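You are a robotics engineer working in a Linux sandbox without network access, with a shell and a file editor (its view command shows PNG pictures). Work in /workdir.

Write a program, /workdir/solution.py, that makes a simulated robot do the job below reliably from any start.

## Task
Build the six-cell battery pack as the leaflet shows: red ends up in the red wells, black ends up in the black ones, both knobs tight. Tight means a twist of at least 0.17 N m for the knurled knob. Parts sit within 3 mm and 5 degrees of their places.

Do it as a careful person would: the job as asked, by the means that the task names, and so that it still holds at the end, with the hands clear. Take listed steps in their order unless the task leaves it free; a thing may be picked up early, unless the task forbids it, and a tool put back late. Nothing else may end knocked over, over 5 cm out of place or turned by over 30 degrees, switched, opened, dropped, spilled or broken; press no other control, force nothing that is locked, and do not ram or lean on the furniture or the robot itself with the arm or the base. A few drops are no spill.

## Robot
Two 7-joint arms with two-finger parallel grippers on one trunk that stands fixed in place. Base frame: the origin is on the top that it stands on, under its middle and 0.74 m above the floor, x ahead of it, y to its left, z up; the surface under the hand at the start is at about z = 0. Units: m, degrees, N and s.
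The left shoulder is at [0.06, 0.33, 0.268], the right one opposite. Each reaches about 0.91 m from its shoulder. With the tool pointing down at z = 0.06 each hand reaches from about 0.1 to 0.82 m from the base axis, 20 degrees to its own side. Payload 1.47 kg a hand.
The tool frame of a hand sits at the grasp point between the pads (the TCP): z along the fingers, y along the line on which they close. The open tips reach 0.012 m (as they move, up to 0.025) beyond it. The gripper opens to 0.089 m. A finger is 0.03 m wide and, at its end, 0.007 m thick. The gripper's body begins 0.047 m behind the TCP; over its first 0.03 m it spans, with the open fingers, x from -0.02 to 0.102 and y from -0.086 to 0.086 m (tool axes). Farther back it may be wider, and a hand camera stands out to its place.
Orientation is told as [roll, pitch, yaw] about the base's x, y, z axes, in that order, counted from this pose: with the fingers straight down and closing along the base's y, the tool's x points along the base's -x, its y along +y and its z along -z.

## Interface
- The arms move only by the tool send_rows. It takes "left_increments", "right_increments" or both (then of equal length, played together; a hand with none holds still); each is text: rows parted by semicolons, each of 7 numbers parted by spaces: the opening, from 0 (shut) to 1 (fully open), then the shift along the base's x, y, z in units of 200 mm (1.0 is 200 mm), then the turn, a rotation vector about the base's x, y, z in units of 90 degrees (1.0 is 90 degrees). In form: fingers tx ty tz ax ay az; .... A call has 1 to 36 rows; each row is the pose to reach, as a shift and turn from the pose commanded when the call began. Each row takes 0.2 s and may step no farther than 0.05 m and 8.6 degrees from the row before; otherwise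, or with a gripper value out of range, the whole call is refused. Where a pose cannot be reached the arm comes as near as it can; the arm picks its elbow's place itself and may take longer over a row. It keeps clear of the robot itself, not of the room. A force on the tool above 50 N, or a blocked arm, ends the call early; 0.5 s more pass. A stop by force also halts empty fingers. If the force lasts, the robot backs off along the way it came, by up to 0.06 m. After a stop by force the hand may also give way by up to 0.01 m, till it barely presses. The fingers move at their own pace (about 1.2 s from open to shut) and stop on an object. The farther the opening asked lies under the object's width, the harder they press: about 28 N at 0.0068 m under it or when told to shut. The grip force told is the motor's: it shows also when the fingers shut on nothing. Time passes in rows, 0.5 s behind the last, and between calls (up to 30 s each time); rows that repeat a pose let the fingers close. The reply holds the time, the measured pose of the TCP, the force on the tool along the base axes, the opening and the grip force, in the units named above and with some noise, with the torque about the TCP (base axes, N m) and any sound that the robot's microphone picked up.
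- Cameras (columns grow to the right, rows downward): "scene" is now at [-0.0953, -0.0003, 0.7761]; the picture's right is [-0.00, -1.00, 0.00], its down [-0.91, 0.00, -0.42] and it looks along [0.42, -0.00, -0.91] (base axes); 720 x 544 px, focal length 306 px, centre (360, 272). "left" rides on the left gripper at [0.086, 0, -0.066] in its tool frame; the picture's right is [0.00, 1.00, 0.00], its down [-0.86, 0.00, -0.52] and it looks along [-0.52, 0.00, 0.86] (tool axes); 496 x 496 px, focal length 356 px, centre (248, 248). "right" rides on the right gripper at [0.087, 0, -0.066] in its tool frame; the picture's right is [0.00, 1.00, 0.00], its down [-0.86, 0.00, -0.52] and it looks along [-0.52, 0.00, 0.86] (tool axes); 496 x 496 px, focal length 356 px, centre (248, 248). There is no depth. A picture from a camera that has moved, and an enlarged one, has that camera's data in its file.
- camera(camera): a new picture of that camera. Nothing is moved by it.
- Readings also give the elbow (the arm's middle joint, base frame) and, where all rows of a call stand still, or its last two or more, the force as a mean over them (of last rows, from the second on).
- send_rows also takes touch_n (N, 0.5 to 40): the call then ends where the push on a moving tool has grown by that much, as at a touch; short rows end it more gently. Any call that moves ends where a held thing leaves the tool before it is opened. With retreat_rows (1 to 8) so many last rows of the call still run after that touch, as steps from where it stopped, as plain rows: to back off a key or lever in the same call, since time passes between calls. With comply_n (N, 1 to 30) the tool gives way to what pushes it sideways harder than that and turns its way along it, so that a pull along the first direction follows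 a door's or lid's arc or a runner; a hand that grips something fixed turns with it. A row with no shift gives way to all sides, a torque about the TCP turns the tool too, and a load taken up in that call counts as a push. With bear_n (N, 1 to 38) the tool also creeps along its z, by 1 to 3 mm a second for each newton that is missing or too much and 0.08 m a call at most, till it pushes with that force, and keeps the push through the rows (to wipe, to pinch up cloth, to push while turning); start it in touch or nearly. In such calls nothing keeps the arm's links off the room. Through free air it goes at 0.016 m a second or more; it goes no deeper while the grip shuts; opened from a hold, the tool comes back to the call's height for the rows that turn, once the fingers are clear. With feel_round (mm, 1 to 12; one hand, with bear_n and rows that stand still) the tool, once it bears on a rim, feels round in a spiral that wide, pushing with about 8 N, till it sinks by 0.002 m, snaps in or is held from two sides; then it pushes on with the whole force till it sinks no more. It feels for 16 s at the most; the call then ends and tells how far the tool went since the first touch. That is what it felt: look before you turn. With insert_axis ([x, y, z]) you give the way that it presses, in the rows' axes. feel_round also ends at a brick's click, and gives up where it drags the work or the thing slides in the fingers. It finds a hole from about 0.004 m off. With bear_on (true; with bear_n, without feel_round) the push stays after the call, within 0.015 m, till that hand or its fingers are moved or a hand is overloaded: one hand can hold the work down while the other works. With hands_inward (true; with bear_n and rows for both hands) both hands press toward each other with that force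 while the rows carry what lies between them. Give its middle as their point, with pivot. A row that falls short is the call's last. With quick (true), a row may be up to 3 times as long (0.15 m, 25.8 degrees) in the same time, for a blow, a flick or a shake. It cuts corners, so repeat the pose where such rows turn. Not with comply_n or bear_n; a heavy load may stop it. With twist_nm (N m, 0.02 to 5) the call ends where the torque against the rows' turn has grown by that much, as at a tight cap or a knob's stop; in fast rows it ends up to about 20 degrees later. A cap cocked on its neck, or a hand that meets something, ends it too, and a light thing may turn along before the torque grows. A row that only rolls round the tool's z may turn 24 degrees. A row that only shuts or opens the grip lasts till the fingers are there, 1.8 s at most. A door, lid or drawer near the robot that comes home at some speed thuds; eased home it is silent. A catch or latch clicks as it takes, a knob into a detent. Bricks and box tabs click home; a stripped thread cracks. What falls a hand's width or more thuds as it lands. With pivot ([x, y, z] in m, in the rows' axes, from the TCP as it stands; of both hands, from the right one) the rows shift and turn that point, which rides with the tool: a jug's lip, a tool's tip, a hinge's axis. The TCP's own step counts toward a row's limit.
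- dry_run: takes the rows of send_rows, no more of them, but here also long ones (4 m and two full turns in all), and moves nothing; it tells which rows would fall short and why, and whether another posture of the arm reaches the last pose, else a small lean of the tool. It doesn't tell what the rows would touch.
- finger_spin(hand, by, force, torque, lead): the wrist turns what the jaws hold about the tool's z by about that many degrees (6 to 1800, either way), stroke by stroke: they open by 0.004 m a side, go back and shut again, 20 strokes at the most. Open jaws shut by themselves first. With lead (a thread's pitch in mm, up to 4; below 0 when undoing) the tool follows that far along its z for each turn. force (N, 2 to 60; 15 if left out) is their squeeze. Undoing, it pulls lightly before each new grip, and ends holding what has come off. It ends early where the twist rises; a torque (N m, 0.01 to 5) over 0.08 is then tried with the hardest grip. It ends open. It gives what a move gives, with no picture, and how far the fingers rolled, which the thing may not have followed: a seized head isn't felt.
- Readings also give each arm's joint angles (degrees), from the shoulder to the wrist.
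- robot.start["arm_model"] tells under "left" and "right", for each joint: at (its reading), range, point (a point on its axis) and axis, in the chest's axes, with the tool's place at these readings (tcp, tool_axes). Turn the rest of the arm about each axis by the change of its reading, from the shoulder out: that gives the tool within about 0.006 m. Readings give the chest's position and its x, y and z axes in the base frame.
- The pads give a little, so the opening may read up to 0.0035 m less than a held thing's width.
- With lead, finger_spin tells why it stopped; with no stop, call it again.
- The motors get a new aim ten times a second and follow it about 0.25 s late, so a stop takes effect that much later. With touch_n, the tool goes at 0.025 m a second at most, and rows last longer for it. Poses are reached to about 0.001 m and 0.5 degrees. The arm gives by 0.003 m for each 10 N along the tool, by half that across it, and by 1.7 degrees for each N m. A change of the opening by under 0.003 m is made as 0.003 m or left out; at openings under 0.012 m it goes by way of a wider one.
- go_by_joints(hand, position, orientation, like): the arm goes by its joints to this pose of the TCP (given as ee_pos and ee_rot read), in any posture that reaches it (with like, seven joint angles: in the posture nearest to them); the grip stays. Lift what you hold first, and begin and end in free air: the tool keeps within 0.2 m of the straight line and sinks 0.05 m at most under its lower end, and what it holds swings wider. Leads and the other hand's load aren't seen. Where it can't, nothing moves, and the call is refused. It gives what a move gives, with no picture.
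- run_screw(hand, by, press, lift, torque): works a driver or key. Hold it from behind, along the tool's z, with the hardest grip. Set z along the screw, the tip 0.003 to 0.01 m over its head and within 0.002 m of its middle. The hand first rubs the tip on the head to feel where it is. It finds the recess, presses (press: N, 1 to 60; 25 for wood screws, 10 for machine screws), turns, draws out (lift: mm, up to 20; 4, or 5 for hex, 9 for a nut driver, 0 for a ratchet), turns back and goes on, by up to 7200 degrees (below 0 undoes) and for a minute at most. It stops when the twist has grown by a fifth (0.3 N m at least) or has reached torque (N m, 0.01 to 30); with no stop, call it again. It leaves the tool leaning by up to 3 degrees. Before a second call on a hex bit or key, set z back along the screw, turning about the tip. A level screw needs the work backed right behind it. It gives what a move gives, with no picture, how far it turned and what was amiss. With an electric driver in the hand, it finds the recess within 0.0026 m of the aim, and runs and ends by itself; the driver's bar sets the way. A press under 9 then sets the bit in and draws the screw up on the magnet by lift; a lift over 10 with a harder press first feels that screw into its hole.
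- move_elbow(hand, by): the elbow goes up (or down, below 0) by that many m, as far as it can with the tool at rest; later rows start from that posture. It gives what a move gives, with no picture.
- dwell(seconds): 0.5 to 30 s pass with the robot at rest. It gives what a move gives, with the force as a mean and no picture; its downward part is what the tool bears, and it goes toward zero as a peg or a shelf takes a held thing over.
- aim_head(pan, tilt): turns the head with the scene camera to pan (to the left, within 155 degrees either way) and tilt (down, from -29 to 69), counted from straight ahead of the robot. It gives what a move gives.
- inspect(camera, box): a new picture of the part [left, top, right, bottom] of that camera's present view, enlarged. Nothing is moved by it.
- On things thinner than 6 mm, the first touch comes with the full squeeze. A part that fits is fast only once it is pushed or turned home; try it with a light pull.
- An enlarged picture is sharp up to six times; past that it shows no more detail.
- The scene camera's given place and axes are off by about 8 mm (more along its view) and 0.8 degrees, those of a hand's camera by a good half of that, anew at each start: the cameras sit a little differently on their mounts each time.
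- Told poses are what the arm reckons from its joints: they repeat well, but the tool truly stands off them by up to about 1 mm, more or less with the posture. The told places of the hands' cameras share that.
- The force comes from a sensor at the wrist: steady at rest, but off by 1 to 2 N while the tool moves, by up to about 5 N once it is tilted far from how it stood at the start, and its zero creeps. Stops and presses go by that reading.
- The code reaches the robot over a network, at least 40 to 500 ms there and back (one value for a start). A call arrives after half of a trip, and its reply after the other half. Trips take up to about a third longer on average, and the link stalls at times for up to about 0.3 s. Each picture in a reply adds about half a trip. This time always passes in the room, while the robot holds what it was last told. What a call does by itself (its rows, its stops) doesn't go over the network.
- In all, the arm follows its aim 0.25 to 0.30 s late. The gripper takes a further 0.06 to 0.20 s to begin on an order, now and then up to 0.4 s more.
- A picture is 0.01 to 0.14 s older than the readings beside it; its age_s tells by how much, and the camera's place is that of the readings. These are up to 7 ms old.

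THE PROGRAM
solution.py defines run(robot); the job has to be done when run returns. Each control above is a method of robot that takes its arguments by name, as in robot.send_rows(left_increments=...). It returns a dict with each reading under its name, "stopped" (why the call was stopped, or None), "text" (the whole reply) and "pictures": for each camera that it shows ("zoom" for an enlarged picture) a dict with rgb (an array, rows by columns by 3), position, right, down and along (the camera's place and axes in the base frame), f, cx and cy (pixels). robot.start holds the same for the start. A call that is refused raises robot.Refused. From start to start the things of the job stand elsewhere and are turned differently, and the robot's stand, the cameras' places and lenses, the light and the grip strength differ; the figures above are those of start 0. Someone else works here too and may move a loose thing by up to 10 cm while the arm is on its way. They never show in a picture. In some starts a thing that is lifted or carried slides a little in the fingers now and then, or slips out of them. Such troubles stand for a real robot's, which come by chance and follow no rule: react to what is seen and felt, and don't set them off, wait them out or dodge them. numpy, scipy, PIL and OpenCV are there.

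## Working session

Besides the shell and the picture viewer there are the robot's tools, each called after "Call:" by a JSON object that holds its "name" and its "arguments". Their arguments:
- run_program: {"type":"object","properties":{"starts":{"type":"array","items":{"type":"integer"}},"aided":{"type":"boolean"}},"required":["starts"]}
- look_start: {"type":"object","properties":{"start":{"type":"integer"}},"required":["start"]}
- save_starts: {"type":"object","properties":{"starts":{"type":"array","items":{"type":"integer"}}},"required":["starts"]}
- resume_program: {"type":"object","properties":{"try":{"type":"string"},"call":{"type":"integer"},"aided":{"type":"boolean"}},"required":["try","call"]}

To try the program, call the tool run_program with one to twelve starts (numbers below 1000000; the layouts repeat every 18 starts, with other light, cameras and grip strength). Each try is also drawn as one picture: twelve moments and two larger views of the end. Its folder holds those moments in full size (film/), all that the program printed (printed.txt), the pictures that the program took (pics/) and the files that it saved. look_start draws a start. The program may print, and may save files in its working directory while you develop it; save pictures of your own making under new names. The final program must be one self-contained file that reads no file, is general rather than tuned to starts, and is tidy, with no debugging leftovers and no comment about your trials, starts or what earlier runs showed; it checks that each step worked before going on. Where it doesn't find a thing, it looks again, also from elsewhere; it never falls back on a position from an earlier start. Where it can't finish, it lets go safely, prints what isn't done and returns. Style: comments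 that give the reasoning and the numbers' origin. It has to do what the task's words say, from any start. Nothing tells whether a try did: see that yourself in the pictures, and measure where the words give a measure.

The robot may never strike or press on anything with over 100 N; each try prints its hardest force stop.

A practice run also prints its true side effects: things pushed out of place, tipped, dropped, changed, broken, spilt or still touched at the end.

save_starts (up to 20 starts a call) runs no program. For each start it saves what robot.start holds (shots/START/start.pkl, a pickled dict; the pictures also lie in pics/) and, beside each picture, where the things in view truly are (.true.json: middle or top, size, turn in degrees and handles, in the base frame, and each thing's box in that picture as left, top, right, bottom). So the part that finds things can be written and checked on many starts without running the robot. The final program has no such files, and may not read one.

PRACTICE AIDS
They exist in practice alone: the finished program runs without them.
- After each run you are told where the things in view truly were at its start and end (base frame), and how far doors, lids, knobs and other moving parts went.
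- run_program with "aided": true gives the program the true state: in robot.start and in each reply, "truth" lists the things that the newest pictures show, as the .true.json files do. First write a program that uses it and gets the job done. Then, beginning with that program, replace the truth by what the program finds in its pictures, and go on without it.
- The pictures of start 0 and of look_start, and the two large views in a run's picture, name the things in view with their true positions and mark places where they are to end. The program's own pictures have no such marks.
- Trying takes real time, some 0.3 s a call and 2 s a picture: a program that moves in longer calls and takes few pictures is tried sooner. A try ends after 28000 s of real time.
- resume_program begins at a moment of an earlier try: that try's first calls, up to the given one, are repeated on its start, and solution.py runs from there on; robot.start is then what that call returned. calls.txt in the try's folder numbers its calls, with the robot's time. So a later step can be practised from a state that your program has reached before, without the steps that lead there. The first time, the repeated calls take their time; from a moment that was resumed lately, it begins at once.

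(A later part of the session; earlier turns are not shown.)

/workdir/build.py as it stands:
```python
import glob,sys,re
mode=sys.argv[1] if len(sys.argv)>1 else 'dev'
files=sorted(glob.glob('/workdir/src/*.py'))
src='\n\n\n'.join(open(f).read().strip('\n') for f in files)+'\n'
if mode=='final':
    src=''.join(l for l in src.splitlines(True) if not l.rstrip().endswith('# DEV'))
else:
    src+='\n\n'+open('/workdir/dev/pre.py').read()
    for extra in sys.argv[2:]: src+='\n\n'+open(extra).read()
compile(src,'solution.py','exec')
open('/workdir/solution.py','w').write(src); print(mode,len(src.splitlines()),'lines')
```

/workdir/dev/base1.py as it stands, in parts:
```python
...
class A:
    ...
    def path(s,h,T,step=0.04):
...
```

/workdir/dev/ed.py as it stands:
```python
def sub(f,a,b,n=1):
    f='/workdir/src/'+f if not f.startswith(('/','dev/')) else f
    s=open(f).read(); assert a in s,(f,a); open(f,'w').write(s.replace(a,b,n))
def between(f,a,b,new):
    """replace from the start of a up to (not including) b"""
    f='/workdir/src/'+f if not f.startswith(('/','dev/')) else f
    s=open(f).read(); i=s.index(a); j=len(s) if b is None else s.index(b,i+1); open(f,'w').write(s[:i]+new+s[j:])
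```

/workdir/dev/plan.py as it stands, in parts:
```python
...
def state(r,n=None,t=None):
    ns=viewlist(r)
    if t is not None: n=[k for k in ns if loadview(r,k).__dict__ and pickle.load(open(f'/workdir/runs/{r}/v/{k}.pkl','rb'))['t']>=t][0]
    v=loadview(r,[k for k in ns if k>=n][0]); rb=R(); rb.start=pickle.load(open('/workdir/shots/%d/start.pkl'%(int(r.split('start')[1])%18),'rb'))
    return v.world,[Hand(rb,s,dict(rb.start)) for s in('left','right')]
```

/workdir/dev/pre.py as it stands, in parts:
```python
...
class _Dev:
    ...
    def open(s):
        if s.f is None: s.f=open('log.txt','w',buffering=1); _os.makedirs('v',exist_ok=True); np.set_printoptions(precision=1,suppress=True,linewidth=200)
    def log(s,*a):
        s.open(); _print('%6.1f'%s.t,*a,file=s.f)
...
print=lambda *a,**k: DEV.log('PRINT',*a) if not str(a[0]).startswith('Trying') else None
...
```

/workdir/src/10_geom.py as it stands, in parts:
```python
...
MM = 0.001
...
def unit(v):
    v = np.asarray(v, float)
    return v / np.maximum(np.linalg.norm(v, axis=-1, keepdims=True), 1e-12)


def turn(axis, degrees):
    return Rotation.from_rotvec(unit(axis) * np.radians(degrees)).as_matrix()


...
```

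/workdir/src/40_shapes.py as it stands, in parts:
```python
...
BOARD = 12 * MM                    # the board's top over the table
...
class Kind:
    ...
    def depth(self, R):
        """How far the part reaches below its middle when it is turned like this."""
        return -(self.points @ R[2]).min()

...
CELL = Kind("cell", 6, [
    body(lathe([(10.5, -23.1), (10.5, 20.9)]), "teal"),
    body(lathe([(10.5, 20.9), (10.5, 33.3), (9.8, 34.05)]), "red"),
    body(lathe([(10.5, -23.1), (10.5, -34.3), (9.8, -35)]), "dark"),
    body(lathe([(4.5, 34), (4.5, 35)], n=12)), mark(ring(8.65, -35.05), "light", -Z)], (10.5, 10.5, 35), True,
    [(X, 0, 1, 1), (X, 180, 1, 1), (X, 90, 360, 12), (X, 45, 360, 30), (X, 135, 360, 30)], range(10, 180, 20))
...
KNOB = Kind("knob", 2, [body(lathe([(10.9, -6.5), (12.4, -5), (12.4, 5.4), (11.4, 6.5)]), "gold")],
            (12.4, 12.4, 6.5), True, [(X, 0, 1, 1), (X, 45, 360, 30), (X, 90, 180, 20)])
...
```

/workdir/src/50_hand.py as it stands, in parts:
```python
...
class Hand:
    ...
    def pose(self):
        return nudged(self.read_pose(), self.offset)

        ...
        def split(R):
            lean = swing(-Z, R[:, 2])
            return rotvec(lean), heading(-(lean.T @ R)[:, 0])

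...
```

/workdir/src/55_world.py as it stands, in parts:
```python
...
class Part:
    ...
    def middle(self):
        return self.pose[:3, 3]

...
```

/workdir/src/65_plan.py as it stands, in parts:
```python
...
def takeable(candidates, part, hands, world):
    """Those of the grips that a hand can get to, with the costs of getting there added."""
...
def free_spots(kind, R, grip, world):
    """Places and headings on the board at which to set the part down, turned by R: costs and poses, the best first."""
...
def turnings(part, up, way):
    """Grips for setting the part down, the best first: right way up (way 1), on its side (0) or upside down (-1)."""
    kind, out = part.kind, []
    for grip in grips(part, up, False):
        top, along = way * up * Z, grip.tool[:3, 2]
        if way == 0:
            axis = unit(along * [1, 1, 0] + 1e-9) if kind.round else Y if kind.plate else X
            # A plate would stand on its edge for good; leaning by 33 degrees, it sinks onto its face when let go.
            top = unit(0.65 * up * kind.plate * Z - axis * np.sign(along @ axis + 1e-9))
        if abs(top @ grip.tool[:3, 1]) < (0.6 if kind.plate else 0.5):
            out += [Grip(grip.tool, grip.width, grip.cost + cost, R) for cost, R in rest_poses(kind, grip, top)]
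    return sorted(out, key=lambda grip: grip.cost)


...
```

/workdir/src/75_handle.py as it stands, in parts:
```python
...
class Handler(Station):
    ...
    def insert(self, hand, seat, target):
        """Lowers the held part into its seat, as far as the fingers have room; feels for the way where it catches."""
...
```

```bash
cd /workdir; cat > dev/t_flip.py <<'E'
from plan import *
def world_at(r,kind,i):
    L=[l.split() for l in open(f'/workdir/runs/{r}/log.txt')]; n=None; out=[]
    for l in L:
        if len(l)>2 and l[2]=='view': n=int(l[1][1:])
        if len(l)>2 and l[1]=='examined' and l[2]==kind.name: out.append(n)
    return state(r,out[i])
for r,kind,at,i in [('039_start99',KNOB,(379,-159),0),('037_start90',KNOB,(350,-160),0),('037_start89',CELL,(400,142),1),('037_start88',CELL,(399,10),1)]:
    w,hands=world_at(r,kind,i); R=turn(X,180); p=Part(kind,pose(R,(at[0]*MM,at[1]*MM,BOARD+kind.depth(R))))
    print(r,kind.name,[(q.kind.name[:2],*(q.middle[:2]/MM).astype(int).tolist()) for q in w.loose])
    o=turnings(p,1,0); print(' options',len(o))
    for first in range(0,len(o),300):
        tk=takeable(o[first:first+300],p,hands,w); print('  batch',first,'takeable',len(tk)); tried=[]
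        for g in tk:
            axes=g.target@g.tool[:3,:3]
            if len(tried)<8 and not any(h is g.hand and np.abs(axes[2]-row).max()<0.1 for h,row in tried):
                tried.append((g.hand,axes[2])); s=free_spots(kind,g.target,g,w); T=p.pose@g.tool
                print('     ',g.hand.side[0],'c%.1f w%d'%(g.cost,g.width/MM),'pick lean',np.degrees(np.arcsin(T[2,:2])).round(),'put lean',np.degrees(np.arcsin(axes[2,:2])).round(),'spots',len(s))
E
cd dev; export OMP_NUM_THREADS=1; python3 t_flip.py
```

```text
039_start99 knob [('kn', 223, -43), ('kn', 347, 126)]
 options 6551
  batch 0 takeable 12
      r c5.9 w24 pick lean [ 0. -0.] put lean [55.  0.] spots 192
      r c6.2 w24 pick lean [ 0. -0.] put lean [47. -0.] spots 230
      l c10.3 w24 pick lean [ 0. -0.] put lean [55.  0.] spots 108
      l c10.6 w24 pick lean [ 0. -0.] put lean [47. -0.] spots 157
  batch 300 takeable 0
  batch 600 takeable 2
      r c6.3 w24 pick lean [ 0. -0.] put lean [55.  0.] spots 192
      l c10.7 w24 pick lean [ 0. -0.] put lean [55.  0.] spots 108
  batch 900 takeable 2
      r c7.6 w24 pick lean [ 0. -0.] put lean [55.  0.] spots 189
      l c12.1 w24 pick lean [ 0. -0.] put lean [55.  0.] spots 105
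  batch 1200 takeable 2
      r c7.7 w24 pick lean [ 0. -0.] put lean [47. -0.] spots 232
      l c12.2 w24 pick lean [ 0. -0.] put lean [47. -0.] spots 154
  batch 1500 takeable 2
      r c6.5 w24 pick lean [ 0. -0.] put lean [55.  0.] spots 186
      l c11.0 w24 pick lean [ 0. -0.] put lean [55.  0.] spots 99
  batch 1800 takeable 2
      r c6.6 w24 pick lean [ 0. -0.] put lean [47. -0.] spots 230
      l c10.9 w24 pick lean [ 0. -0.] put lean [47. -0.] spots 157
  batch 2100 takeable 2
      r c6.7 w24 pick lean [ 0. -0.] put lean [47. -0.] spots 228
      l c11.2 w24 pick lean [ 0. -0.] put lean [47. -0.] spots 155
  batch 2400 takeable 4
      r c7.1 w24 pick lean [-0. -0.] put lean [ 45. -11.] spots 240
      r c7.2 w24 pick lean [ 0. -0.] put lean [45. 11.] spots 239
      l c9.3 w24 pick lean [ 0. -0.] put lean [45. 11.] spots 158
      l c21.4 w24 pick lean [-0. -0.] put lean [ 45. -11.] spots 166
  batch 2700 takeable 0
  batch 3000 takeable 0
  batch 3300 takeable 8
      r c7.0 w24 pick lean [-0. -0.] put lean [ 45. -11.] spots 239
      r c7.0 w24 pick lean [-0. -0.] put lean [ 52. -12.] spots 176
      r c7.2 w24 pick lean [ 0. -0.] put lean [45. 11.] spots 240
      r c7.2 w24 pick lean [ 0. -0.] put lean [52. 12.] spots 185
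      l c9.2 w24 pick lean [ 0. -0.] put lean [45. 11.] spots 158
      l c9.2 w24 pick lean [ 0. -0.] put lean [52. 12.] spots 100
      l c21.3 w24 pick lean [-0. -0.] put lean [ 45. -11.] spots 166
      l c21.4 w24 pick lean [-0. -0.] put lean [ 52. -12.] spots 103
  batch 3600 takeable 4
      r c7.4 w24 pick lean [-0. -0.] put lean [ 52. -12.] spots 174
      r c7.6 w24 pick lean [ 0. -0.] put lean [52. 12.] spots 182
      l c9.6 w24 pick lean [ 0. -0.] put lean [52. 12.] spots 99
      l c21.7 w24 pick lean [-0. -0.] put lean [ 52. -12.] spots 103
  batch 3900 takeable 0
  batch 4200 takeable 0
  batch 4500 takeable 0
  batch 4800 takeable 0
  batch 5100 takeable 2
      r c7.6 w24 pick lean [ 0. -0.] put lean [47. -0.] spots 227
      l c12.3 w24 pick lean [ 0. -0.] put lean [47. -0.] spots 151
  batch 5400 takeable 0
  batch 5700 takeable 0
  batch 6000 takeable 0
  batch 6300 takeable 15
      r c10.9 w24 pick lean [60. -0.] put lean [-22.  -0.] spots 281
      l c11.7 w24 pick lean [60.  0.] put lean [-22.  -0.] spots 271
037_start90 knob [('kn', 397, 282), ('kn', 255, 290)]
 options 6551
  batch 0 takeable 12
      r c5.9 w24 pick lean [ 0. -0.] put lean [55.  0.] spots 155
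      r c6.2 w24 pick lean [ 0. -0.] put lean [47. -0.] spots 199
      l c9.4 w24 pick lean [ 0. -0.] put lean [55.  0.] spots 76
      l c9.7 w24 pick lean [ 0. -0.] put lean [47. -0.] spots 133
  batch 300 takeable 0
  batch 600 takeable 2
      r c6.3 w24 pick lean [ 0. -0.] put lean [55.  0.] spots 153
      l c9.8 w24 pick lean [ 0. -0.] put lean [55.  0.] spots 75
  batch 900 takeable 2
      r c7.6 w24 pick lean [ 0. -0.] put lean [55.  0.] spots 155
      l c11.3 w24 pick lean [ 0. -0.] put lean [55.  0.] spots 72
  batch 1200 takeable 2
      r c7.7 w24 pick lean [ 0. -0.] put lean [47. -0.] spots 199
      l c11.3 w24 pick lean [ 0. -0.] put lean [47. -0.] spots 129
  batch 1500 takeable 2
      r c6.5 w24 pick lean [ 0. -0.] put lean [55.  0.] spots 150
      l c10.2 w24 pick lean [ 0. -0.] put lean [55.  0.] spots 71
  batch 1800 takeable 2
      r c6.5 w24 pick lean [ 0. -0.] put lean [47. -0.] spots 199
      l c10.1 w24 pick lean [ 0. -0.] put lean [47. -0.] spots 133
  batch 2100 takeable 2
      r c6.7 w24 pick lean [ 0. -0.] put lean [47. -0.] spots 197
      l c10.3 w24 pick lean [ 0. -0.] put lean [47. -0.] spots 126
  batch 2400 takeable 4
      r c7.1 w24 pick lean [-0. -0.] put lean [ 45. -11.] spots 210
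      r c7.2 w24 pick lean [ 0. -0.] put lean [45. 11.] spots 208
      l c9.2 w24 pick lean [ 0. -0.] put lean [45. 11.] spots 136
      l c21.5 w24 pick lean [-0. -0.] put lean [ 45. -11.] spots 144
  batch 2700 takeable 0
  batch 3000 takeable 0
  batch 3300 takeable 8
      r c7.1 w24 pick lean [-0. -0.] put lean [ 45. -11.] spots 210
      r c7.1 w24 pick lean [-0. -0.] put lean [ 52. -12.] spots 141
      r c7.2 w24 pick lean [ 0. -0.] put lean [45. 11.] spots 209
      r c7.2 w24 pick lean [ 0. -0.] put lean [52. 12.] spots 144
      l c9.1 w24 pick lean [ 0. -0.] put lean [45. 11.] spots 137
      l c9.1 w24 pick lean [ 0. -0.] put lean [52. 12.] spots 69
      l c21.4 w24 pick lean [-0. -0.] put lean [ 45. -11.] spots 142
      l c21.4 w24 pick lean [-0. -0.] put lean [ 52. -12.] spots 69
  batch 3600 takeable 4
      r c7.5 w24 pick lean [-0. -0.] put lean [ 52. -12.] spots 143
      r c7.6 w24 pick lean [ 0. -0.] put lean [52. 12.] spots 143
      l c9.5 w24 pick lean [ 0. -0.] put lean [52. 12.] spots 66
      l c21.8 w24 pick lean [-0. -0.] put lean [ 52. -12.] spots 69
  batch 3900 takeable 0
  batch 4200 takeable 0
  batch 4500 takeable 0
  batch 4800 takeable 0
  batch 5100 takeable 2
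      r c7.6 w24 pick lean [ 0. -0.] put lean [47. -0.] spots 196
      l c11.4 w24 pick lean [ 0. -0.] put lean [47. -0.] spots 121
  batch 5400 takeable 0
  batch 5700 takeable 0
  batch 6000 takeable 0
  batch 6300 takeable 12
      r c11.2 w24 pick lean [60. -0.] put lean [-22.  -0.] spots 251
      l c11.5 w24 pick lean [60. -0.] put lean [-22.   0.] spots 262
037_start89 cell [('co', 301, -28), ('gr', 400, -66), ('ce', 405, 363), ('ce', 405, 303), ('ce', 300, 388), ('ce', 335, 267), ('ce', 417, 86), ('br', 277, -139), ('br', 240, 19), ('kn', 284, 278), ('kn', 402, 425), ('br', 433, -154), ('ce', 400, 23)]
 options 35641
  batch 0 takeable 590
      l c3.6 w21 pick lean [ 0. -0.] put lean [ 45. -24.] spots 0
      l c3.6 w21 pick lean [0. 0.] put lean [-45.  24.] spots 0
      l c3.6 w21 pick lean [0. 0.] put lean [-45. -24.] spots 0
      l c3.7 w21 pick lean [0. 0.] put lean [-36.  20.] spots 3
      l c3.7 w21 pick lean [-0.  0.] put lean [-41.  10.] spots 3
      l c3.7 w21 pick lean [-0.  0.] put lean [-43.   0.] spots 6
      l c3.7 w21 pick lean [0. 0.] put lean [-41. -10.] spots 1
      l c3.7 w21 pick lean [0. 0.] put lean [-36. -20.] spots 0
  batch 300 takeable 223
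      l c4.6 w21 pick lean [-0.  0.] put lean [-31.   0.] spots 12
      l c4.6 w21 pick lean [0. 0.] put lean [-30.  -8.] spots 15
      l c4.6 w21 pick lean [0. 0.] put lean [-26. -15.] spots 16
      l c4.6 w21 pick lean [0. 0.] put lean [-45.  24.] spots 0
      l c4.6 w21 pick lean [0. 0.] put lean [-45. -24.] spots 0
      l c4.6 w21 pick lean [-30.   0.] put lean [48. -0.] spots 1
      l c4.7 w21 pick lean [-20.   0.] put lean [58.  0.] spots 0
      l c4.7 w21 pick lean [-0.  0.] put lean [-43.   0.] spots 5
  batch 600 takeable 92
      l c4.8 w21 pick lean [-10.   0.] put lean [68.  0.] spots 0
      l c4.8 w21 pick lean [-20.   0.] put lean [58.  0.] spots 0
      l c4.9 w21 pick lean [-40.   0.] put lean [38. -0.] spots 4
      l c5.2 w21 pick lean [-50.   0.] put lean [28. -0.] spots 15
      l c5.2 w21 pick lean [40.  0.] put lean [-38.   0.] spots 0
      l c5.6 w21 pick lean [50. -0.] put lean [-28.   0.] spots 5
      r c5.9 w21 pick lean [-10.   0.] put lean [68. -0.] spots 0
      r c6.0 w21 pick lean [-20.   0.] put lean [58.  0.] spots 0
  batch 900 takeable 300
      l c4.8 w21 pick lean [-20.   0.] put lean [58.  0.] spots 0
      l c4.8 w21 pick lean [-10.   0.] put lean [68.  0.] spots 0
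      l c4.8 w21 pick lean [-0.  0.] put lean [-43.   0.] spots 4
      l c4.8 w21 pick lean [0. 0.] put lean [-41. -10.] spots 1
      l c4.8 w21 pick lean [-0.  0.] put lean [-41.  10.] spots 4
      l c4.8 w21 pick lean [0. 0.] put lean [-36. -20.] spots 0
      l c4.9 w21 pick lean [0. 0.] put lean [-36.  20.] spots 1
      l c4.9 w21 pick lean [-0.  0.] put lean [-31.   0.] spots 8
  batch 1200 takeable 124
      l c4.9 w21 pick lean [-20.   0.] put lean [58.  0.] spots 0
      l c4.9 w21 pick lean [-0.  0.] put lean [-55.  -0.] spots 0
      l c4.9 w21 pick lean [0. 0.] put lean [-45. -24.] spots 0
      l c4.9 w21 pick lean [0. 0.] put lean [-45.  24.] spots 0
      l c4.9 w21 pick lean [-0.  0.] put lean [-52.  12.] spots 1
      l c4.9 w21 pick lean [0. 0.] put lean [-52. -12.] spots 0
      l c4.9 w21 pick lean [-30.   0.] put lean [36. -0.] spots 6
      l c5.1 w21 pick lean [-50.   0.] put lean [28. -0.] spots 14
  batch 1500 takeable 224
      l c4.9 w21 pick lean [-20.   0.] put lean [46.  0.] spots 1
      l c5.0 w21 pick lean [-10.   0.] put lean [56.  0.] spots 0
      l c5.0 w21 pick lean [0. 0.] put lean [-26.  15.] spots 16
      l c5.0 w21 pick lean [-0.  0.] put lean [-30.   8.] spots 15
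      l c5.0 w21 pick lean [-0.  0.] put lean [-31.   0.] spots 14
      l c5.0 w21 pick lean [0. 0.] put lean [-30.  -8.] spots 17
      l c5.0 w21 pick lean [0. 0.] put lean [-26. -15.] spots 19
      l c5.0 w21 pick lean [0. 0.] put lean [-36.  20.] spots 4
  batch 1800 takeable 168
      l c5.0 w21 pick lean [-30.   0.] put lean [48.  0.] spots 1
      l c5.0 w21 pick lean [-20.   0.] put lean [58.  0.] spots 0
      l c5.1 w21 pick lean [-40.   0.] put lean [38. -0.] spots 4
      l c5.1 w21 pick lean [-40.   0.] put lean [26. -0.] spots 16
      l c5.4 w21 pick lean [40.  0.] put lean [-38.   0.] spots 0
      l c5.5 w21 pick lean [40.  0.] put lean [-26.   0.] spots 5
      l c5.5 w21 pick lean [-50.   0.] put lean [16. -0.] spots 26
      r c6.1 w21 pick lean [-30.   0.] put lean [48.  0.] spots 0
  batch 2100 takeable 182
      l c5.1 w21 pick lean [-20.   0.] put lean [58.  0.] spots 0
      l c5.1 w21 pick lean [-0.  0.] put lean [-52.  12.] spots 0
      l c5.1 w21 pick lean [0. 0.] put lean [-52. -12.] spots 0
      l c5.1 w21 pick lean [-30.   0.] put lean [36. -0.] spots 9
      l c5.2 w21 pick lean [30.  0.] put lean [-36.  -0.] spots 4
      l c5.2 w21 pick lean [-50.   0.] put lean [16. -0.] spots 23
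      l c5.8 w21 pick lean [50.  0.] put lean [-16.   0.] spots 12
      r c6.2 w21 pick lean [-20.   0.] put lean [58.  0.] spots 0
  batch 2400 takeable 124
      l c5.1 w21 pick lean [-20.   0.] put lean [46.  0.] spots 1
      l c5.1 w21 pick lean [-10.   0.] put lean [68.  0.] spots 0
      l c5.1 w21 pick lean [-0.  0.] put lean [-55.  -0.] spots 0
      l c5.3 w21 pick lean [-40.   0.] put lean [38. -0.] spots 8
      l c5.3 w21 pick lean [-50.   0.] put lean [28. -0.] spots 12
      l c5.6 w21 pick lean [40.  0.] put lean [-38.   0.] spots 0
      l c5.8 w21 pick lean [50.  0.] put lean [-28.   0.] spots 4
      r c6.3 w21 pick lean [-10.   0.] put lean [68. -0.] spots 0
  batch 2700 takeable 236
      l c5.1 w21 pick lean [-10.   0.] put lean [68.  0.] spots 0
      l c5.1 w21 pick lean [-10.   0.] put lean [56.  0.] spots 0
      l c5.1 w21 pick lean [0. 0.] put lean [-45. -24.] spots 0
      l c5.1 w21 pick lean [0. 0.] put lean [-45.  24.] spots 0
      l c5.1 w21 pick lean [-0.  0.] put lean [-31.   0.] spots 11
      l c5.1 w21 pick lean [0. 0.] put lean [-30.  -8.] spots 11
      l c5.1 w21 pick lean [-0.  0.] put lean [-30.   8.] spots 10
      l c5.1 w21 pick lean [0. 0.] put lean [-26. -15.] spots 14
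  batch 3000 takeable 195
      l c5.1 w21 pick lean [-10.   0.] put lean [56.  0.] spots 0
      l c5.2 w21 pick lean [-0.  0.] put lean [-43.   0.] spots 5
      l c5.2 w21 pick lean [0. 0.] put lean [-41. -10.] spots 2
      l c5.2 w21 pick lean [-0.  0.] put lean [-41.  10.] spots 4
      l c5.2 w21 pick lean [0. 0.] put lean [-36. -20.] spots 0
      l c5.2 w21 pick lean [0. 0.] put lean [-36.  20.] spots 3
      l c5.2 w21 pick lean [-30.   0.] put lean [48. -0.] spots 2
      l c5.2 w21 pick lean [-40.   0.] put lean [38. -0.] spots 4
  batch 3300 takeable 49
      l c5.2 w21 pick lean [-30.   0.] put lean [48.  0.] spots 0
      l c5.3 w21 pick lean [-50.   0.] put lean [28. -0.] spots 13
      l c5.9 w21 pick lean [50.  0.] put lean [-28.   0.] spots 4
      r c6.3 w21 pick lean [-30.   0.] put lean [48.  0.] spots 0
      l c6.5 w21 pick lean [60. -0.] put lean [-6. -0.] spots 27
      r c7.6 w21 pick lean [-50.   0.] put lean [28.  0.] spots 8
      r c9.7 w21 pick lean [50.  0.] put lean [-28.  -0.] spots 2
  batch 3600 takeable 226
      l c5.2 w21 pick lean [-30.   0.] put lean [36.  0.] spots 7
      l c5.2 w21 pick lean [-20.   0.] put lean [58.  0.] spots 0
      l c5.2 w21 pick lean [-20.   0.] put lean [46.  0.] spots 1
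      l c5.3 w21 pick lean [-40.   0.] put lean [26. -0.] spots 15
      l c5.4 w21 pick lean [30.  0.] put lean [-36.  -0.] spots 4
      l c5.7 w21 pick lean [40.  0.] put lean [-26.   0.] spots 4
      r c6.4 w21 pick lean [-30.   0.] put lean [36.  0.] spots 2
      r c6.4 w21 pick lean [30.  0.] put lean [-36.  -0.] spots 1
  batch 3900 takeable 191
      l c5.3 w21 pick lean [-20.   0.] put lean [46.  0.] spots 1
      l c5.3 w21 pick lean [-0.  0.] put lean [-31.   0.] spots 9
      l c5.3 w21 pick lean [0. 0.] put lean [-30.  -8.] spots 9
      l c5.3 w21 pick lean [-0.  0.] put lean [-30.   8.] spots 8
      l c5.3 w21 pick lean [0. 0.] put lean [-26. -15.] spots 13
      l c5.3 w21 pick lean [0. 0.] put lean [-26.  15.] spots 10
      l c5.3 w21 pick lean [-30.   0.] put lean [36. -0.] spots 9
      l c5.7 w21 pick lean [ 0. -0.] put lean [ 26. -15.] spots 27
  batch 4200 takeable 263
      l c5.3 w21 pick lean [-10.   0.] put lean [68.  0.] spots 0
      l c5.3 w21 pick lean [-10.   0.] put lean [56.  0.] spots 0
      l c5.3 w21 pick lean [-0.  0.] put lean [-43.   0.] spots 5
      l c5.3 w21 pick lean [0. 0.] put lean [-41. -10.] spots 1
      l c5.3 w21 pick lean [-0.  0.] put lean [-41.  10.] spots 4
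      l c5.3 w21 pick lean [0. 0.] put lean [-36. -20.] spots 0
      l c5.3 w21 pick lean [0. 0.] put lean [-36.  20.] spots 1
      l c5.3 w21 pick lean [-30.   0.] put lean [48. -0.] spots 3
  batch 4500 takeable 102
      l c5.3 w21 pick lean [-20.   0.] put lean [58.  0.] spots 0
      l c5.3 w21 pick lean [-30.   0.] put lean [48.  0.] spots 1
      l c5.5 w21 pick lean [-40.   0.] put lean [38. -0.] spots 8
      l c5.5 w21 pick lean [-50.   0.] put lean [16. -0.] spots 21
      l c5.8 w21 pick lean [40.  0.] put lean [-38.   0.] spots 0
      l c6.0 w21 pick lean [50.  0.] put lean [-16.   0.] spots 14
      r c6.4 w21 pick lean [-30.   0.] put lean [48.  0.] spots 0
      r c6.5 w21 pick lean [-20.   0.] put lean [58. -0.] spots 0
< truncated lines 266-1989 >
...50.   0.] put lean [16.  0.] spots 39
      r c7.2 w21 pick lean [-50.   0.] put lean [28.  0.] spots 17
      r c7.2 w21 pick lean [-10.   0.] put lean [56. -0.] spots 11
      r c7.3 w21 pick lean [-10.   0.] put lean [68. -0.] spots 0
      r c7.3 w21 pick lean [-50.   0.] put lean [16.  0.] spots 39
  batch 27600 takeable 252
      l c7.2 w21 pick lean [-20.   0.] put lean [46.  0.] spots 10
      l c7.2 w21 pick lean [-50.   0.] put lean [28.  0.] spots 17
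      r c7.3 w21 pick lean [-50.   0.] put lean [28.  0.] spots 17
      l c7.3 w21 pick lean [20.  0.] put lean [-46.  -0.] spots 0
      r c7.3 w21 pick lean [20.  0.] put lean [-46.  -0.] spots 0
      r c7.3 w21 pick lean [-20.   0.] put lean [46.  0.] spots 21
      r c7.7 w21 pick lean [50.  0.] put lean [-28.  -0.] spots 6
      l c7.7 w21 pick lean [50.  0.] put lean [-28.   0.] spots 6
  batch 27900 takeable 276
      l c7.2 w21 pick lean [-10.   0.] put lean [68.  0.] spots 0
      l c7.3 w21 pick lean [-30.   0.] put lean [36.  0.] spots 26
      r c7.3 w21 pick lean [-10.   0.] put lean [68. -0.] spots 0
      r c7.3 w21 pick lean [-30.   0.] put lean [36.  0.] spots 40
      l c7.3 w21 pick lean [30.  0.] put lean [-36.  -0.] spots 20
      l c7.4 w21 pick lean [30.  0.] put lean [-48.  -0.] spots 0
      r c7.4 w21 pick lean [20.  0.] put lean [-46.  -0.] spots 4
      r c7.4 w21 pick lean [30.  0.] put lean [-36.  -0.] spots 12
  batch 28200 takeable 318
      l c7.3 w21 pick lean [-10.   0.] put lean [56.  0.] spots 7
      l c7.3 w21 pick lean [-40.   0.] put lean [38.  0.] spots 16
      l c7.3 w21 pick lean [-50.   0.] put lean [16.  0.] spots 43
      r c7.3 w21 pick lean [-50.   0.] put lean [16.  0.] spots 44
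      r c7.4 w21 pick lean [-40.   0.] put lean [38.  0.] spots 16
      r c7.4 w21 pick lean [-10.   0.] put lean [56. -0.] spots 11
      l c7.4 w21 pick lean [30.  0.] put lean [-48.  -0.] spots 0
      r c7.4 w21 pick lean [30.  0.] put lean [-48.  -0.] spots 0
  batch 28500 takeable 170
      l c7.3 w21 pick lean [-10.   0.] put lean [68.  0.] spots 0
      l c7.4 w21 pick lean [-40.   0.] put lean [26.  0.] spots 36
      r c7.4 w21 pick lean [-40.   0.] put lean [26.  0.] spots 36
      r c7.4 w21 pick lean [-10.   0.] put lean [68. -0.] spots 0
      r c7.4 w21 pick lean [-50.   0.] put lean [40.  0.] spots 19
      l c7.5 w21 pick lean [30.  0.] put lean [-48.  -0.] spots 0
      l c7.5 w21 pick lean [-50.   0.] put lean [40.  0.] spots 18
      r c7.5 w21 pick lean [30.  0.] put lean [-48.  -0.] spots 0
  batch 28800 takeable 136
      l c7.4 w21 pick lean [-20.   0.] put lean [46.  0.] spots 16
      r c7.4 w21 pick lean [-40.   0.] put lean [50.  0.] spots 6
      l c7.5 w21 pick lean [20.  0.] put lean [-46.   0.] spots 0
      r c7.5 w21 pick lean [30.  0.] put lean [-48.  -0.] spots 0
  batch 29100 takeable 180
      l c7.4 w21 pick lean [-0.  0.] put lean [-55.  -0.] spots 0
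      l c7.4 w21 pick lean [-20.   0.] put lean [58.  0.] spots 1
      l c7.4 w21 pick lean [-50.   0.] put lean [16.  0.] spots 43
      l c7.4 w21 pick lean [20.  0.] put lean [-46.   0.] spots 0
      r c7.5 w21 pick lean [-50.   0.] put lean [16.  0.] spots 43
      r c7.5 w21 pick lean [-30.   0.] put lean [60.  0.] spots 0
      r c7.5 w21 pick lean [20.  0.] put lean [-46.  -0.] spots 0
      r c7.6 w21 pick lean [-0.  0.] put lean [-55.  -0.] spots 0
  batch 29400 takeable 345
      l c7.4 w21 pick lean [-20.   0.] put lean [58.  0.] spots 0
      l c7.4 w21 pick lean [-30.   0.] put lean [36.  0.] spots 14
      l c7.4 w21 pick lean [-30.   0.] put lean [48.  0.] spots 5
      l c7.5 w21 pick lean [30.  0.] put lean [-36.  -0.] spots 19
      r c7.5 w21 pick lean [-30.   0.] put lean [36.  0.] spots 14
      r c7.5 w21 pick lean [-20.   0.] put lean [58. -0.] spots 0
      r c7.6 w21 pick lean [30.  0.] put lean [-36.  -0.] spots 19
      r c7.6 w21 pick lean [-30.   0.] put lean [48.  0.] spots 9
  batch 29700 takeable 164
      l c7.5 w21 pick lean [-20.   0.] put lean [58.  0.] spots 0
      r c7.6 w21 pick lean [-50.   0.] put lean [28.  0.] spots 40
      r c7.6 w21 pick lean [-20.   0.] put lean [58. -0.] spots 0
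      l c7.6 w21 pick lean [-50.   0.] put lean [28.  0.] spots 40
      r c7.7 w21 pick lean [-60.   0.] put lean [18.  0.] spots 38
      l c7.7 w21 pick lean [-60.   0.] put lean [18.  0.] spots 38
      r c7.7 w21 pick lean [20.  0.] put lean [-46.  -0.] spots 2
      l c7.8 w21 pick lean [20.  0.] put lean [-46.   0.] spots 2
  batch 30000 takeable 296
      l c7.6 w21 pick lean [-40.   0.] put lean [26.  0.] spots 33
      l c7.6 w21 pick lean [-50.   0.] put lean [16.  0.] spots 43
      l c7.6 w21 pick lean [-30.   0.] put lean [36.  0.] spots 13
      r c7.6 w21 pick lean [-50.   0.] put lean [16.  0.] spots 43
      r c7.6 w21 pick lean [-40.   0.] put lean [38.  0.] spots 21
      r c7.6 w21 pick lean [-40.   0.] put lean [26.  0.] spots 33
      r c7.6 w21 pick lean [-40.   0.] put lean [50.  0.] spots 5
      l c7.7 w21 pick lean [-30.   0.] put lean [48. -0.] spots 16
  batch 30300 takeable 148
      l c7.6 w21 pick lean [-10.   0.] put lean [56.  0.] spots 7
      r c7.7 w21 pick lean [-10.   0.] put lean [56. -0.] spots 11
      l c8.4 w21 pick lean [-60.  -0.] put lean [6. 0.] spots 63
      r c8.4 w21 pick lean [60. -0.] put lean [-6. -0.] spots 50
      r c8.5 w21 pick lean [60.  0.] put lean [-30.  -0.] spots 8
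      r c8.5 w21 pick lean [-60.  -0.] put lean [6. 0.] spots 63
      l c8.6 w21 pick lean [60.  0.] put lean [-30.  -0.] spots 8
      l c8.7 w21 pick lean [60.  0.] put lean [-6. -0.] spots 58
  batch 30600 takeable 132
      l c7.7 w21 pick lean [-40.   0.] put lean [38.  0.] spots 16
      l c7.7 w21 pick lean [-30.   0.] put lean [48.  0.] spots 5
      r c7.8 w21 pick lean [-40.   0.] put lean [38.  0.] spots 16
      r c7.8 w21 pick lean [-30.   0.] put lean [48. -0.] spots 5
      r c7.8 w21 pick lean [20.  0.] put lean [-46.  -0.] spots 4
      l c8.0 w21 pick lean [20. -0.] put lean [-46.   0.] spots 3
      l c8.0 w21 pick lean [40.  0.] put lean [-38.   0.] spots 0
      r c8.0 w21 pick lean [-50.   0.] put lean [16.  0.] spots 67
  batch 30900 takeable 258
      l c7.7 w21 pick lean [-40.   0.] put lean [38.  0.] spots 9
      l c7.7 w21 pick lean [-60.   0.] put lean [18.  0.] spots 17
      l c7.7 w21 pick lean [-30.   0.] put lean [48.  0.] spots 1
      r c7.7 w21 pick lean [-40.  -0.] put lean [50.  0.] spots 0
      l c7.8 w21 pick lean [-50.   0.] put lean [28.  0.] spots 17
      r c7.8 w21 pick lean [-60.   0.] put lean [18.  0.] spots 17
      r c7.8 w21 pick lean [-40.  -0.] put lean [38.  0.] spots 9
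      r c7.8 w21 pick lean [-50.   0.] put lean [28.  0.] spots 32
  batch 31200 takeable 167
      l c7.8 w21 pick lean [-60.   0.] put lean [6. 0.] spots 25
      l c7.8 w21 pick lean [-50.  -0.] put lean [28.  0.] spots 9
      l c7.8 w21 pick lean [-60.   0.] put lean [18.  0.] spots 18
      r c7.8 w21 pick lean [-40.   0.] put lean [38.  0.] spots 21
      r c7.9 w21 pick lean [-60.   0.] put lean [18.  0.] spots 18
      r c7.9 w21 pick lean [-50.  -0.] put lean [28.  0.] spots 9
      r c7.9 w21 pick lean [-60.   0.] put lean [6. 0.] spots 25
      l c7.9 w21 pick lean [-40.   0.] put lean [38.  0.] spots 21
  batch 31500 takeable 217
      l c7.8 w21 pick lean [-10.   0.] put lean [68.  0.] spots 0
      r c7.9 w21 pick lean [-10.   0.] put lean [68. -0.] spots 0
      l c7.9 w21 pick lean [-60.   0.] put lean [6. 0.] spots 28
      l c7.9 w21 pick lean [-30.   0.] put lean [60.  0.] spots 0
      r c7.9 w21 pick lean [-30.   0.] put lean [60.  0.] spots 0
      r c8.0 w21 pick lean [-60.   0.] put lean [6. 0.] spots 28
      r c8.0 w21 pick lean [-40.   0.] put lean [50.  0.] spots 17
      r c8.0 w21 pick lean [30.  0.] put lean [-48.  -0.] spots 0
  batch 31800 takeable 118
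      l c7.9 w21 pick lean [-60.   0.] put lean [18.  0.] spots 17
      l c8.0 w21 pick lean [-30.   0.] put lean [48.  0.] spots 10
      r c8.0 w21 pick lean [-30.   0.] put lean [48.  0.] spots 11
      r c8.0 w21 pick lean [-60.   0.] put lean [18.  0.] spots 17
      r c8.1 w21 pick lean [-60.   0.] put lean [6. 0.] spots 60
      l c8.1 w21 pick lean [-60.   0.] put lean [6. 0.] spots 60
      r c8.5 w21 pick lean [50.  0.] put lean [-16.  -0.] spots 42
      l c8.7 w21 pick lean [60. -0.] put lean [-18.   0.] spots 11
  batch 32100 takeable 211
      l c8.0 w21 pick lean [-60.   0.] put lean [6. 0.] spots 44
      r c8.0 w21 pick lean [-50.   0.] put lean [16.  0.] spots 62
      r c8.0 w21 pick lean [-40.   0.] put lean [50.  0.] spots 5
      r c8.0 w21 pick lean [-60.   0.] put lean [6. 0.] spots 44
      r c8.1 w21 pick lean [-40.   0.] put lean [38.  0.] spots 20
      l c8.1 w21 pick lean [-40.   0.] put lean [50.  0.] spots 5
      l c8.1 w21 pick lean [-50.   0.] put lean [16.  0.] spots 62
      l c8.1 w21 pick lean [-40.   0.] put lean [38.  0.] spots 20
  batch 32400 takeable 135
      r c8.1 w21 pick lean [-40.   0.] put lean [26.  0.] spots 52
      l c8.1 w21 pick lean [-50.   0.] put lean [28.  0.] spots 18
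      l c8.1 w21 pick lean [-60.   0.] put lean [6. 0.] spots 46
      l c8.1 w21 pick lean [-60.   0.] put lean [18.  0.] spots 18
      r c8.1 w21 pick lean [-60.   0.] put lean [18.  0.] spots 18
      r c8.1 w21 pick lean [-60.   0.] put lean [6. 0.] spots 46
      r c8.4 w21 pick lean [40.  0.] put lean [-26.  -0.] spots 32
      l c8.4 w21 pick lean [40. -0.] put lean [-26.   0.] spots 35
  batch 32700 takeable 155
      l c8.1 w21 pick lean [-30.   0.] put lean [48.  0.] spots 9
      r c8.2 w21 pick lean [-30.   0.] put lean [48.  0.] spots 11
      r c8.3 w21 pick lean [-30.   0.] put lean [60.  0.] spots 0
      r c8.3 w21 pick lean [-30.   0.] put lean [36.  0.] spots 28
      l c8.3 w21 pick lean [-30.   0.] put lean [60.  0.] spots 0
      l c8.3 w21 pick lean [-30.   0.] put lean [36.  0.] spots 28
      r c8.3 w21 pick lean [30.  0.] put lean [-36.  -0.] spots 13
      l c8.3 w21 pick lean [30.  0.] put lean [-36.  -0.] spots 13
  batch 33000 takeable 217
      r c8.3 w21 pick lean [-50.   0.] put lean [16.  0.] spots 58
      l c8.3 w21 pick lean [-60.   0.] put lean [6. 0.] spots 46
      r c8.3 w21 pick lean [-40.   0.] put lean [38.  0.] spots 19
      l c8.3 w21 pick lean [-30.   0.] put lean [36. -0.] spots 22
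      r c8.3 w21 pick lean [-40.   0.] put lean [26.  0.] spots 49
      r c8.3 w21 pick lean [-60.   0.] put lean [6. 0.] spots 46
      l c8.3 w21 pick lean [-50.   0.] put lean [16.  0.] spots 58
      l c8.3 w21 pick lean [-40.   0.] put lean [26.  0.] spots 49
  batch 33300 takeable 169
      r c8.3 w21 pick lean [-40.   0.] put lean [26.  0.] spots 51
      l c8.3 w21 pick lean [-30.   0.] put lean [48.  0.] spots 7
      l c8.3 w21 pick lean [-40.   0.] put lean [26.  0.] spots 51
      r c8.4 w21 pick lean [-30.   0.] put lean [48.  0.] spots 9
      r c8.4 w21 pick lean [30.  0.] put lean [-48.  -0.] spots 0
      l c8.5 w21 pick lean [30. -0.] put lean [-48.   0.] spots 0
      l c8.6 w21 pick lean [40.  0.] put lean [-26.   0.] spots 27
      r c8.6 w21 pick lean [40. -0.] put lean [-26.  -0.] spots 19
  batch 33600 takeable 261
      l c8.3 w21 pick lean [-50.   0.] put lean [28.  0.] spots 17
      r c8.4 w21 pick lean [-50.   0.] put lean [28.  0.] spots 17
      l c8.4 w21 pick lean [-30.   0.] put lean [36.  0.] spots 26
      r c8.4 w21 pick lean [-30.   0.] put lean [36.  0.] spots 26
      l c8.5 w21 pick lean [30.  0.] put lean [-48.  -0.] spots 0
      l c8.5 w21 pick lean [30.  0.] put lean [-36.  -0.] spots 20
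      l c8.5 w21 pick lean [-60.   0.] put lean [18.  0.] spots 36
      r c8.5 w21 pick lean [30.  0.] put lean [-36.  -0.] spots 12
  batch 33900 takeable 274
      l c8.5 w21 pick lean [-20.   0.] put lean [58.  0.] spots 0
      l c8.5 w21 pick lean [-40.   0.] put lean [38.  0.] spots 17
      r c8.5 w21 pick lean [-40.   0.] put lean [38.  0.] spots 17
      r c8.5 w21 pick lean [-40.   0.] put lean [26.  0.] spots 45
      r c8.5 w21 pick lean [-50.   0.] put lean [16.  0.] spots 45
      l c8.5 w21 pick lean [-50.   0.] put lean [16.  0.] spots 45
      r c8.5 w21 pick lean [-30.   0.] put lean [60.  0.] spots 0
      l c8.6 w21 pick lean [-40.   0.] put lean [26.  0.] spots 45
  batch 34200 takeable 123
      l c8.6 w21 pick lean [-60.   0.] put lean [6. 0.] spots 48
      l c8.6 w21 pick lean [-30.   0.] put lean [36.  0.] spots 26
      r c8.6 w21 pick lean [-60.   0.] put lean [6. 0.] spots 48
      r c8.6 w21 pick lean [-50.   0.] put lean [40.  0.] spots 9
      l c8.7 w21 pick lean [30.  0.] put lean [-36.  -0.] spots 13
      r c8.7 w21 pick lean [30.  0.] put lean [-36.  -0.] spots 13
      r c9.2 w21 pick lean [60. -0.] put lean [-6. -0.] spots 30
      l c9.3 w21 pick lean [60. -0.] put lean [-6. -0.] spots 30
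  batch 34500 takeable 297
      l c8.6 w21 pick lean [-30.   0.] put lean [36. -0.] spots 26
      l c8.6 w21 pick lean [-30.   0.] put lean [48.  0.] spots 7
      l c8.6 w21 pick lean [30.  0.] put lean [-36.  -0.] spots 20
      r c8.7 w21 pick lean [-30.   0.] put lean [48.  0.] spots 9
      r c8.7 w21 pick lean [-30.  -0.] put lean [36.  0.] spots 21
      r c8.7 w21 pick lean [-40.   0.] put lean [26.  0.] spots 44
      l c8.7 w21 pick lean [-40.   0.] put lean [26.  0.] spots 44
      r c8.8 w21 pick lean [30. -0.] put lean [-36.  -0.] spots 13
  batch 34800 takeable 130
      l c8.8 w21 pick lean [-50.   0.] put lean [16.  0.] spots 44
      l c8.8 w21 pick lean [-40.   0.] put lean [38.  0.] spots 16
      r c8.8 w21 pick lean [-50.   0.] put lean [16.  0.] spots 44
      r c8.8 w21 pick lean [-40.   0.] put lean [38.  0.] spots 16
      r c9.0 w21 pick lean [30.  0.] put lean [-36.  -0.] spots 14
      l c9.1 w21 pick lean [40.  0.] put lean [-38.   0.] spots 1
      r c9.2 w21 pick lean [50.  0.] put lean [-16.  -0.] spots 26
      l c9.2 w21 pick lean [50.  0.] put lean [-16.   0.] spots 26
  batch 35100 takeable 157
      l c8.9 w21 pick lean [-30.   0.] put lean [36.  0.] spots 15
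      l c8.9 w21 pick lean [-40.   0.] put lean [26.  0.] spots 35
      r c8.9 w21 pick lean [-40.   0.] put lean [26.  0.] spots 35
      l c8.9 w21 pick lean [30.  0.] put lean [-36.  -0.] spots 7
      r c9.0 w21 pick lean [-30.   0.] put lean [36.  0.] spots 15
      r c9.0 w21 pick lean [30.  0.] put lean [-36.  -0.] spots 7
      r c9.2 w21 pick lean [40.  0.] put lean [-26.  -0.] spots 21
      l c9.2 w21 pick lean [40.  0.] put lean [-26.   0.] spots 21
  batch 35400 takeable 185
      l c9.1 w21 pick lean [-40.   0.] put lean [26.  0.] spots 33
      r c9.2 w21 pick lean [-40.   0.] put lean [26.  0.] spots 33
      r c9.3 w21 pick lean [30.  0.] put lean [-48.  -0.] spots 3
      r c9.4 w21 pick lean [40.  0.] put lean [-26.  -0.] spots 20
      l c9.4 w21 pick lean [40.  0.] put lean [-26.   0.] spots 20
      l c9.4 w21 pick lean [30.  0.] put lean [-48.   0.] spots 3
```

```bash
cd /workdir; python3 - <<'E'
import sys; sys.path.insert(0,'dev')
from ed import sub,between
sub('65_plan.py','''unit(along * [1, 1, 0] + 1e-9) if kind.round''','''unit(along * [1, 1, 0] + 1e-9 * X) if kind.round''')
E
cd dev; export OMP_NUM_THREADS=1; (timeout 560 python3 t_chain.py 1 200 > /tmp/c1.txt 2>&1 &); timeout 560 python3 t_chain.py 2 200 > /tmp/c2.txt 2>&1; sleep 1; cat /tmp/c1.txt /tmp/c2.txt | awk '{print $1, ($0~/NUDGE/)?"nudge":"in"}' | sort | uniq -c; cat /tmp/c1.txt /tmp/c2.txt | awk '$1>4 || /NUDGE/ || /Error/' | cut -c1-200 | head -20
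```

```text
     72 1 in
      2 1 nudge
     73 2 in
     79 3 in
     12 4 in
1 039_start108 grid 1 (112.2 -75.6 7.0|y-95.0 t0.0) NUDGE 3s
1 039_start104 grid 1 (112.5 136.6 7.0|y-113.7 t0.0) NUDGE 3s
```

```bash
cd /workdir; awk 'length>120 && !/# DEV/' src/*.py; python3 build.py dev; cat /tmp/c1.txt /tmp/c2.txt | awk '$1==3' | cut -c1-150 | head -12
```

```text
dev 2442 lines
3 037_start95 bridge 1 (230.3 -346.4 6.5|y70.7 t180.0) l400,-79 t90>r339,-239 t0>IN 4s
3 037_start94 knob 1 (214.8 -153.1 12.4|y44.8 t90.0) r400,-80 t90>r400,-120 t0>IN 8s
3 037_start92 bridge 1 (118.5 -222.5 6.5|y-133.1 t180.0) l350,-129 t90>r290,-289 t0>IN 4s
3 037_start97 cell 1 (365.8 -3.2 47.0|y77.9 t180.0) r329,-290 t90>r309,-270 t0>IN 12s
3 037_start90 bridge 1 (376.3 -192.4 18.5|y11.5 t180.0) r350,-120 t90>r330,-220 t0>IN 5s
3 037_start98 knob 1 (261.7 -311.2 6.5|y-12.8 t180.0) r380,-140 t90>r400,-80 t0>IN 9s
3 039_start99 knob 1 (402.8 51.7 18.5|y-152.7 t180.0) l399,60 t90>l399,-39 t0>IN 8s
3 039_start105 bridge 1 (236.0 -372.6 6.5|y103.6 t180.0) r399,-169 t90>r398,-129 t0>IN 4s
3 039_start105 cover 1 (164.2 143.8 5.0|y-39.0 t180.0) r379,-249 t180>r379,-269 t0>IN 4s
3 039_start101 bridge 1 (208.6 372.2 10.9|y-116.9 t90.0) l401,61 t89>r401,-158 t0>IN 4s
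3 039_start104 knob 1 (160.5 -168.6 12.4|y34.0 t90.0) r349,-79 t90>l349,-39 t0>IN 6s
3 037_start95 cell -1 (317.4 124.5 47.0|y-76.5 t0.0) l400,0 t90>l400,80 t180>IN 10s
```

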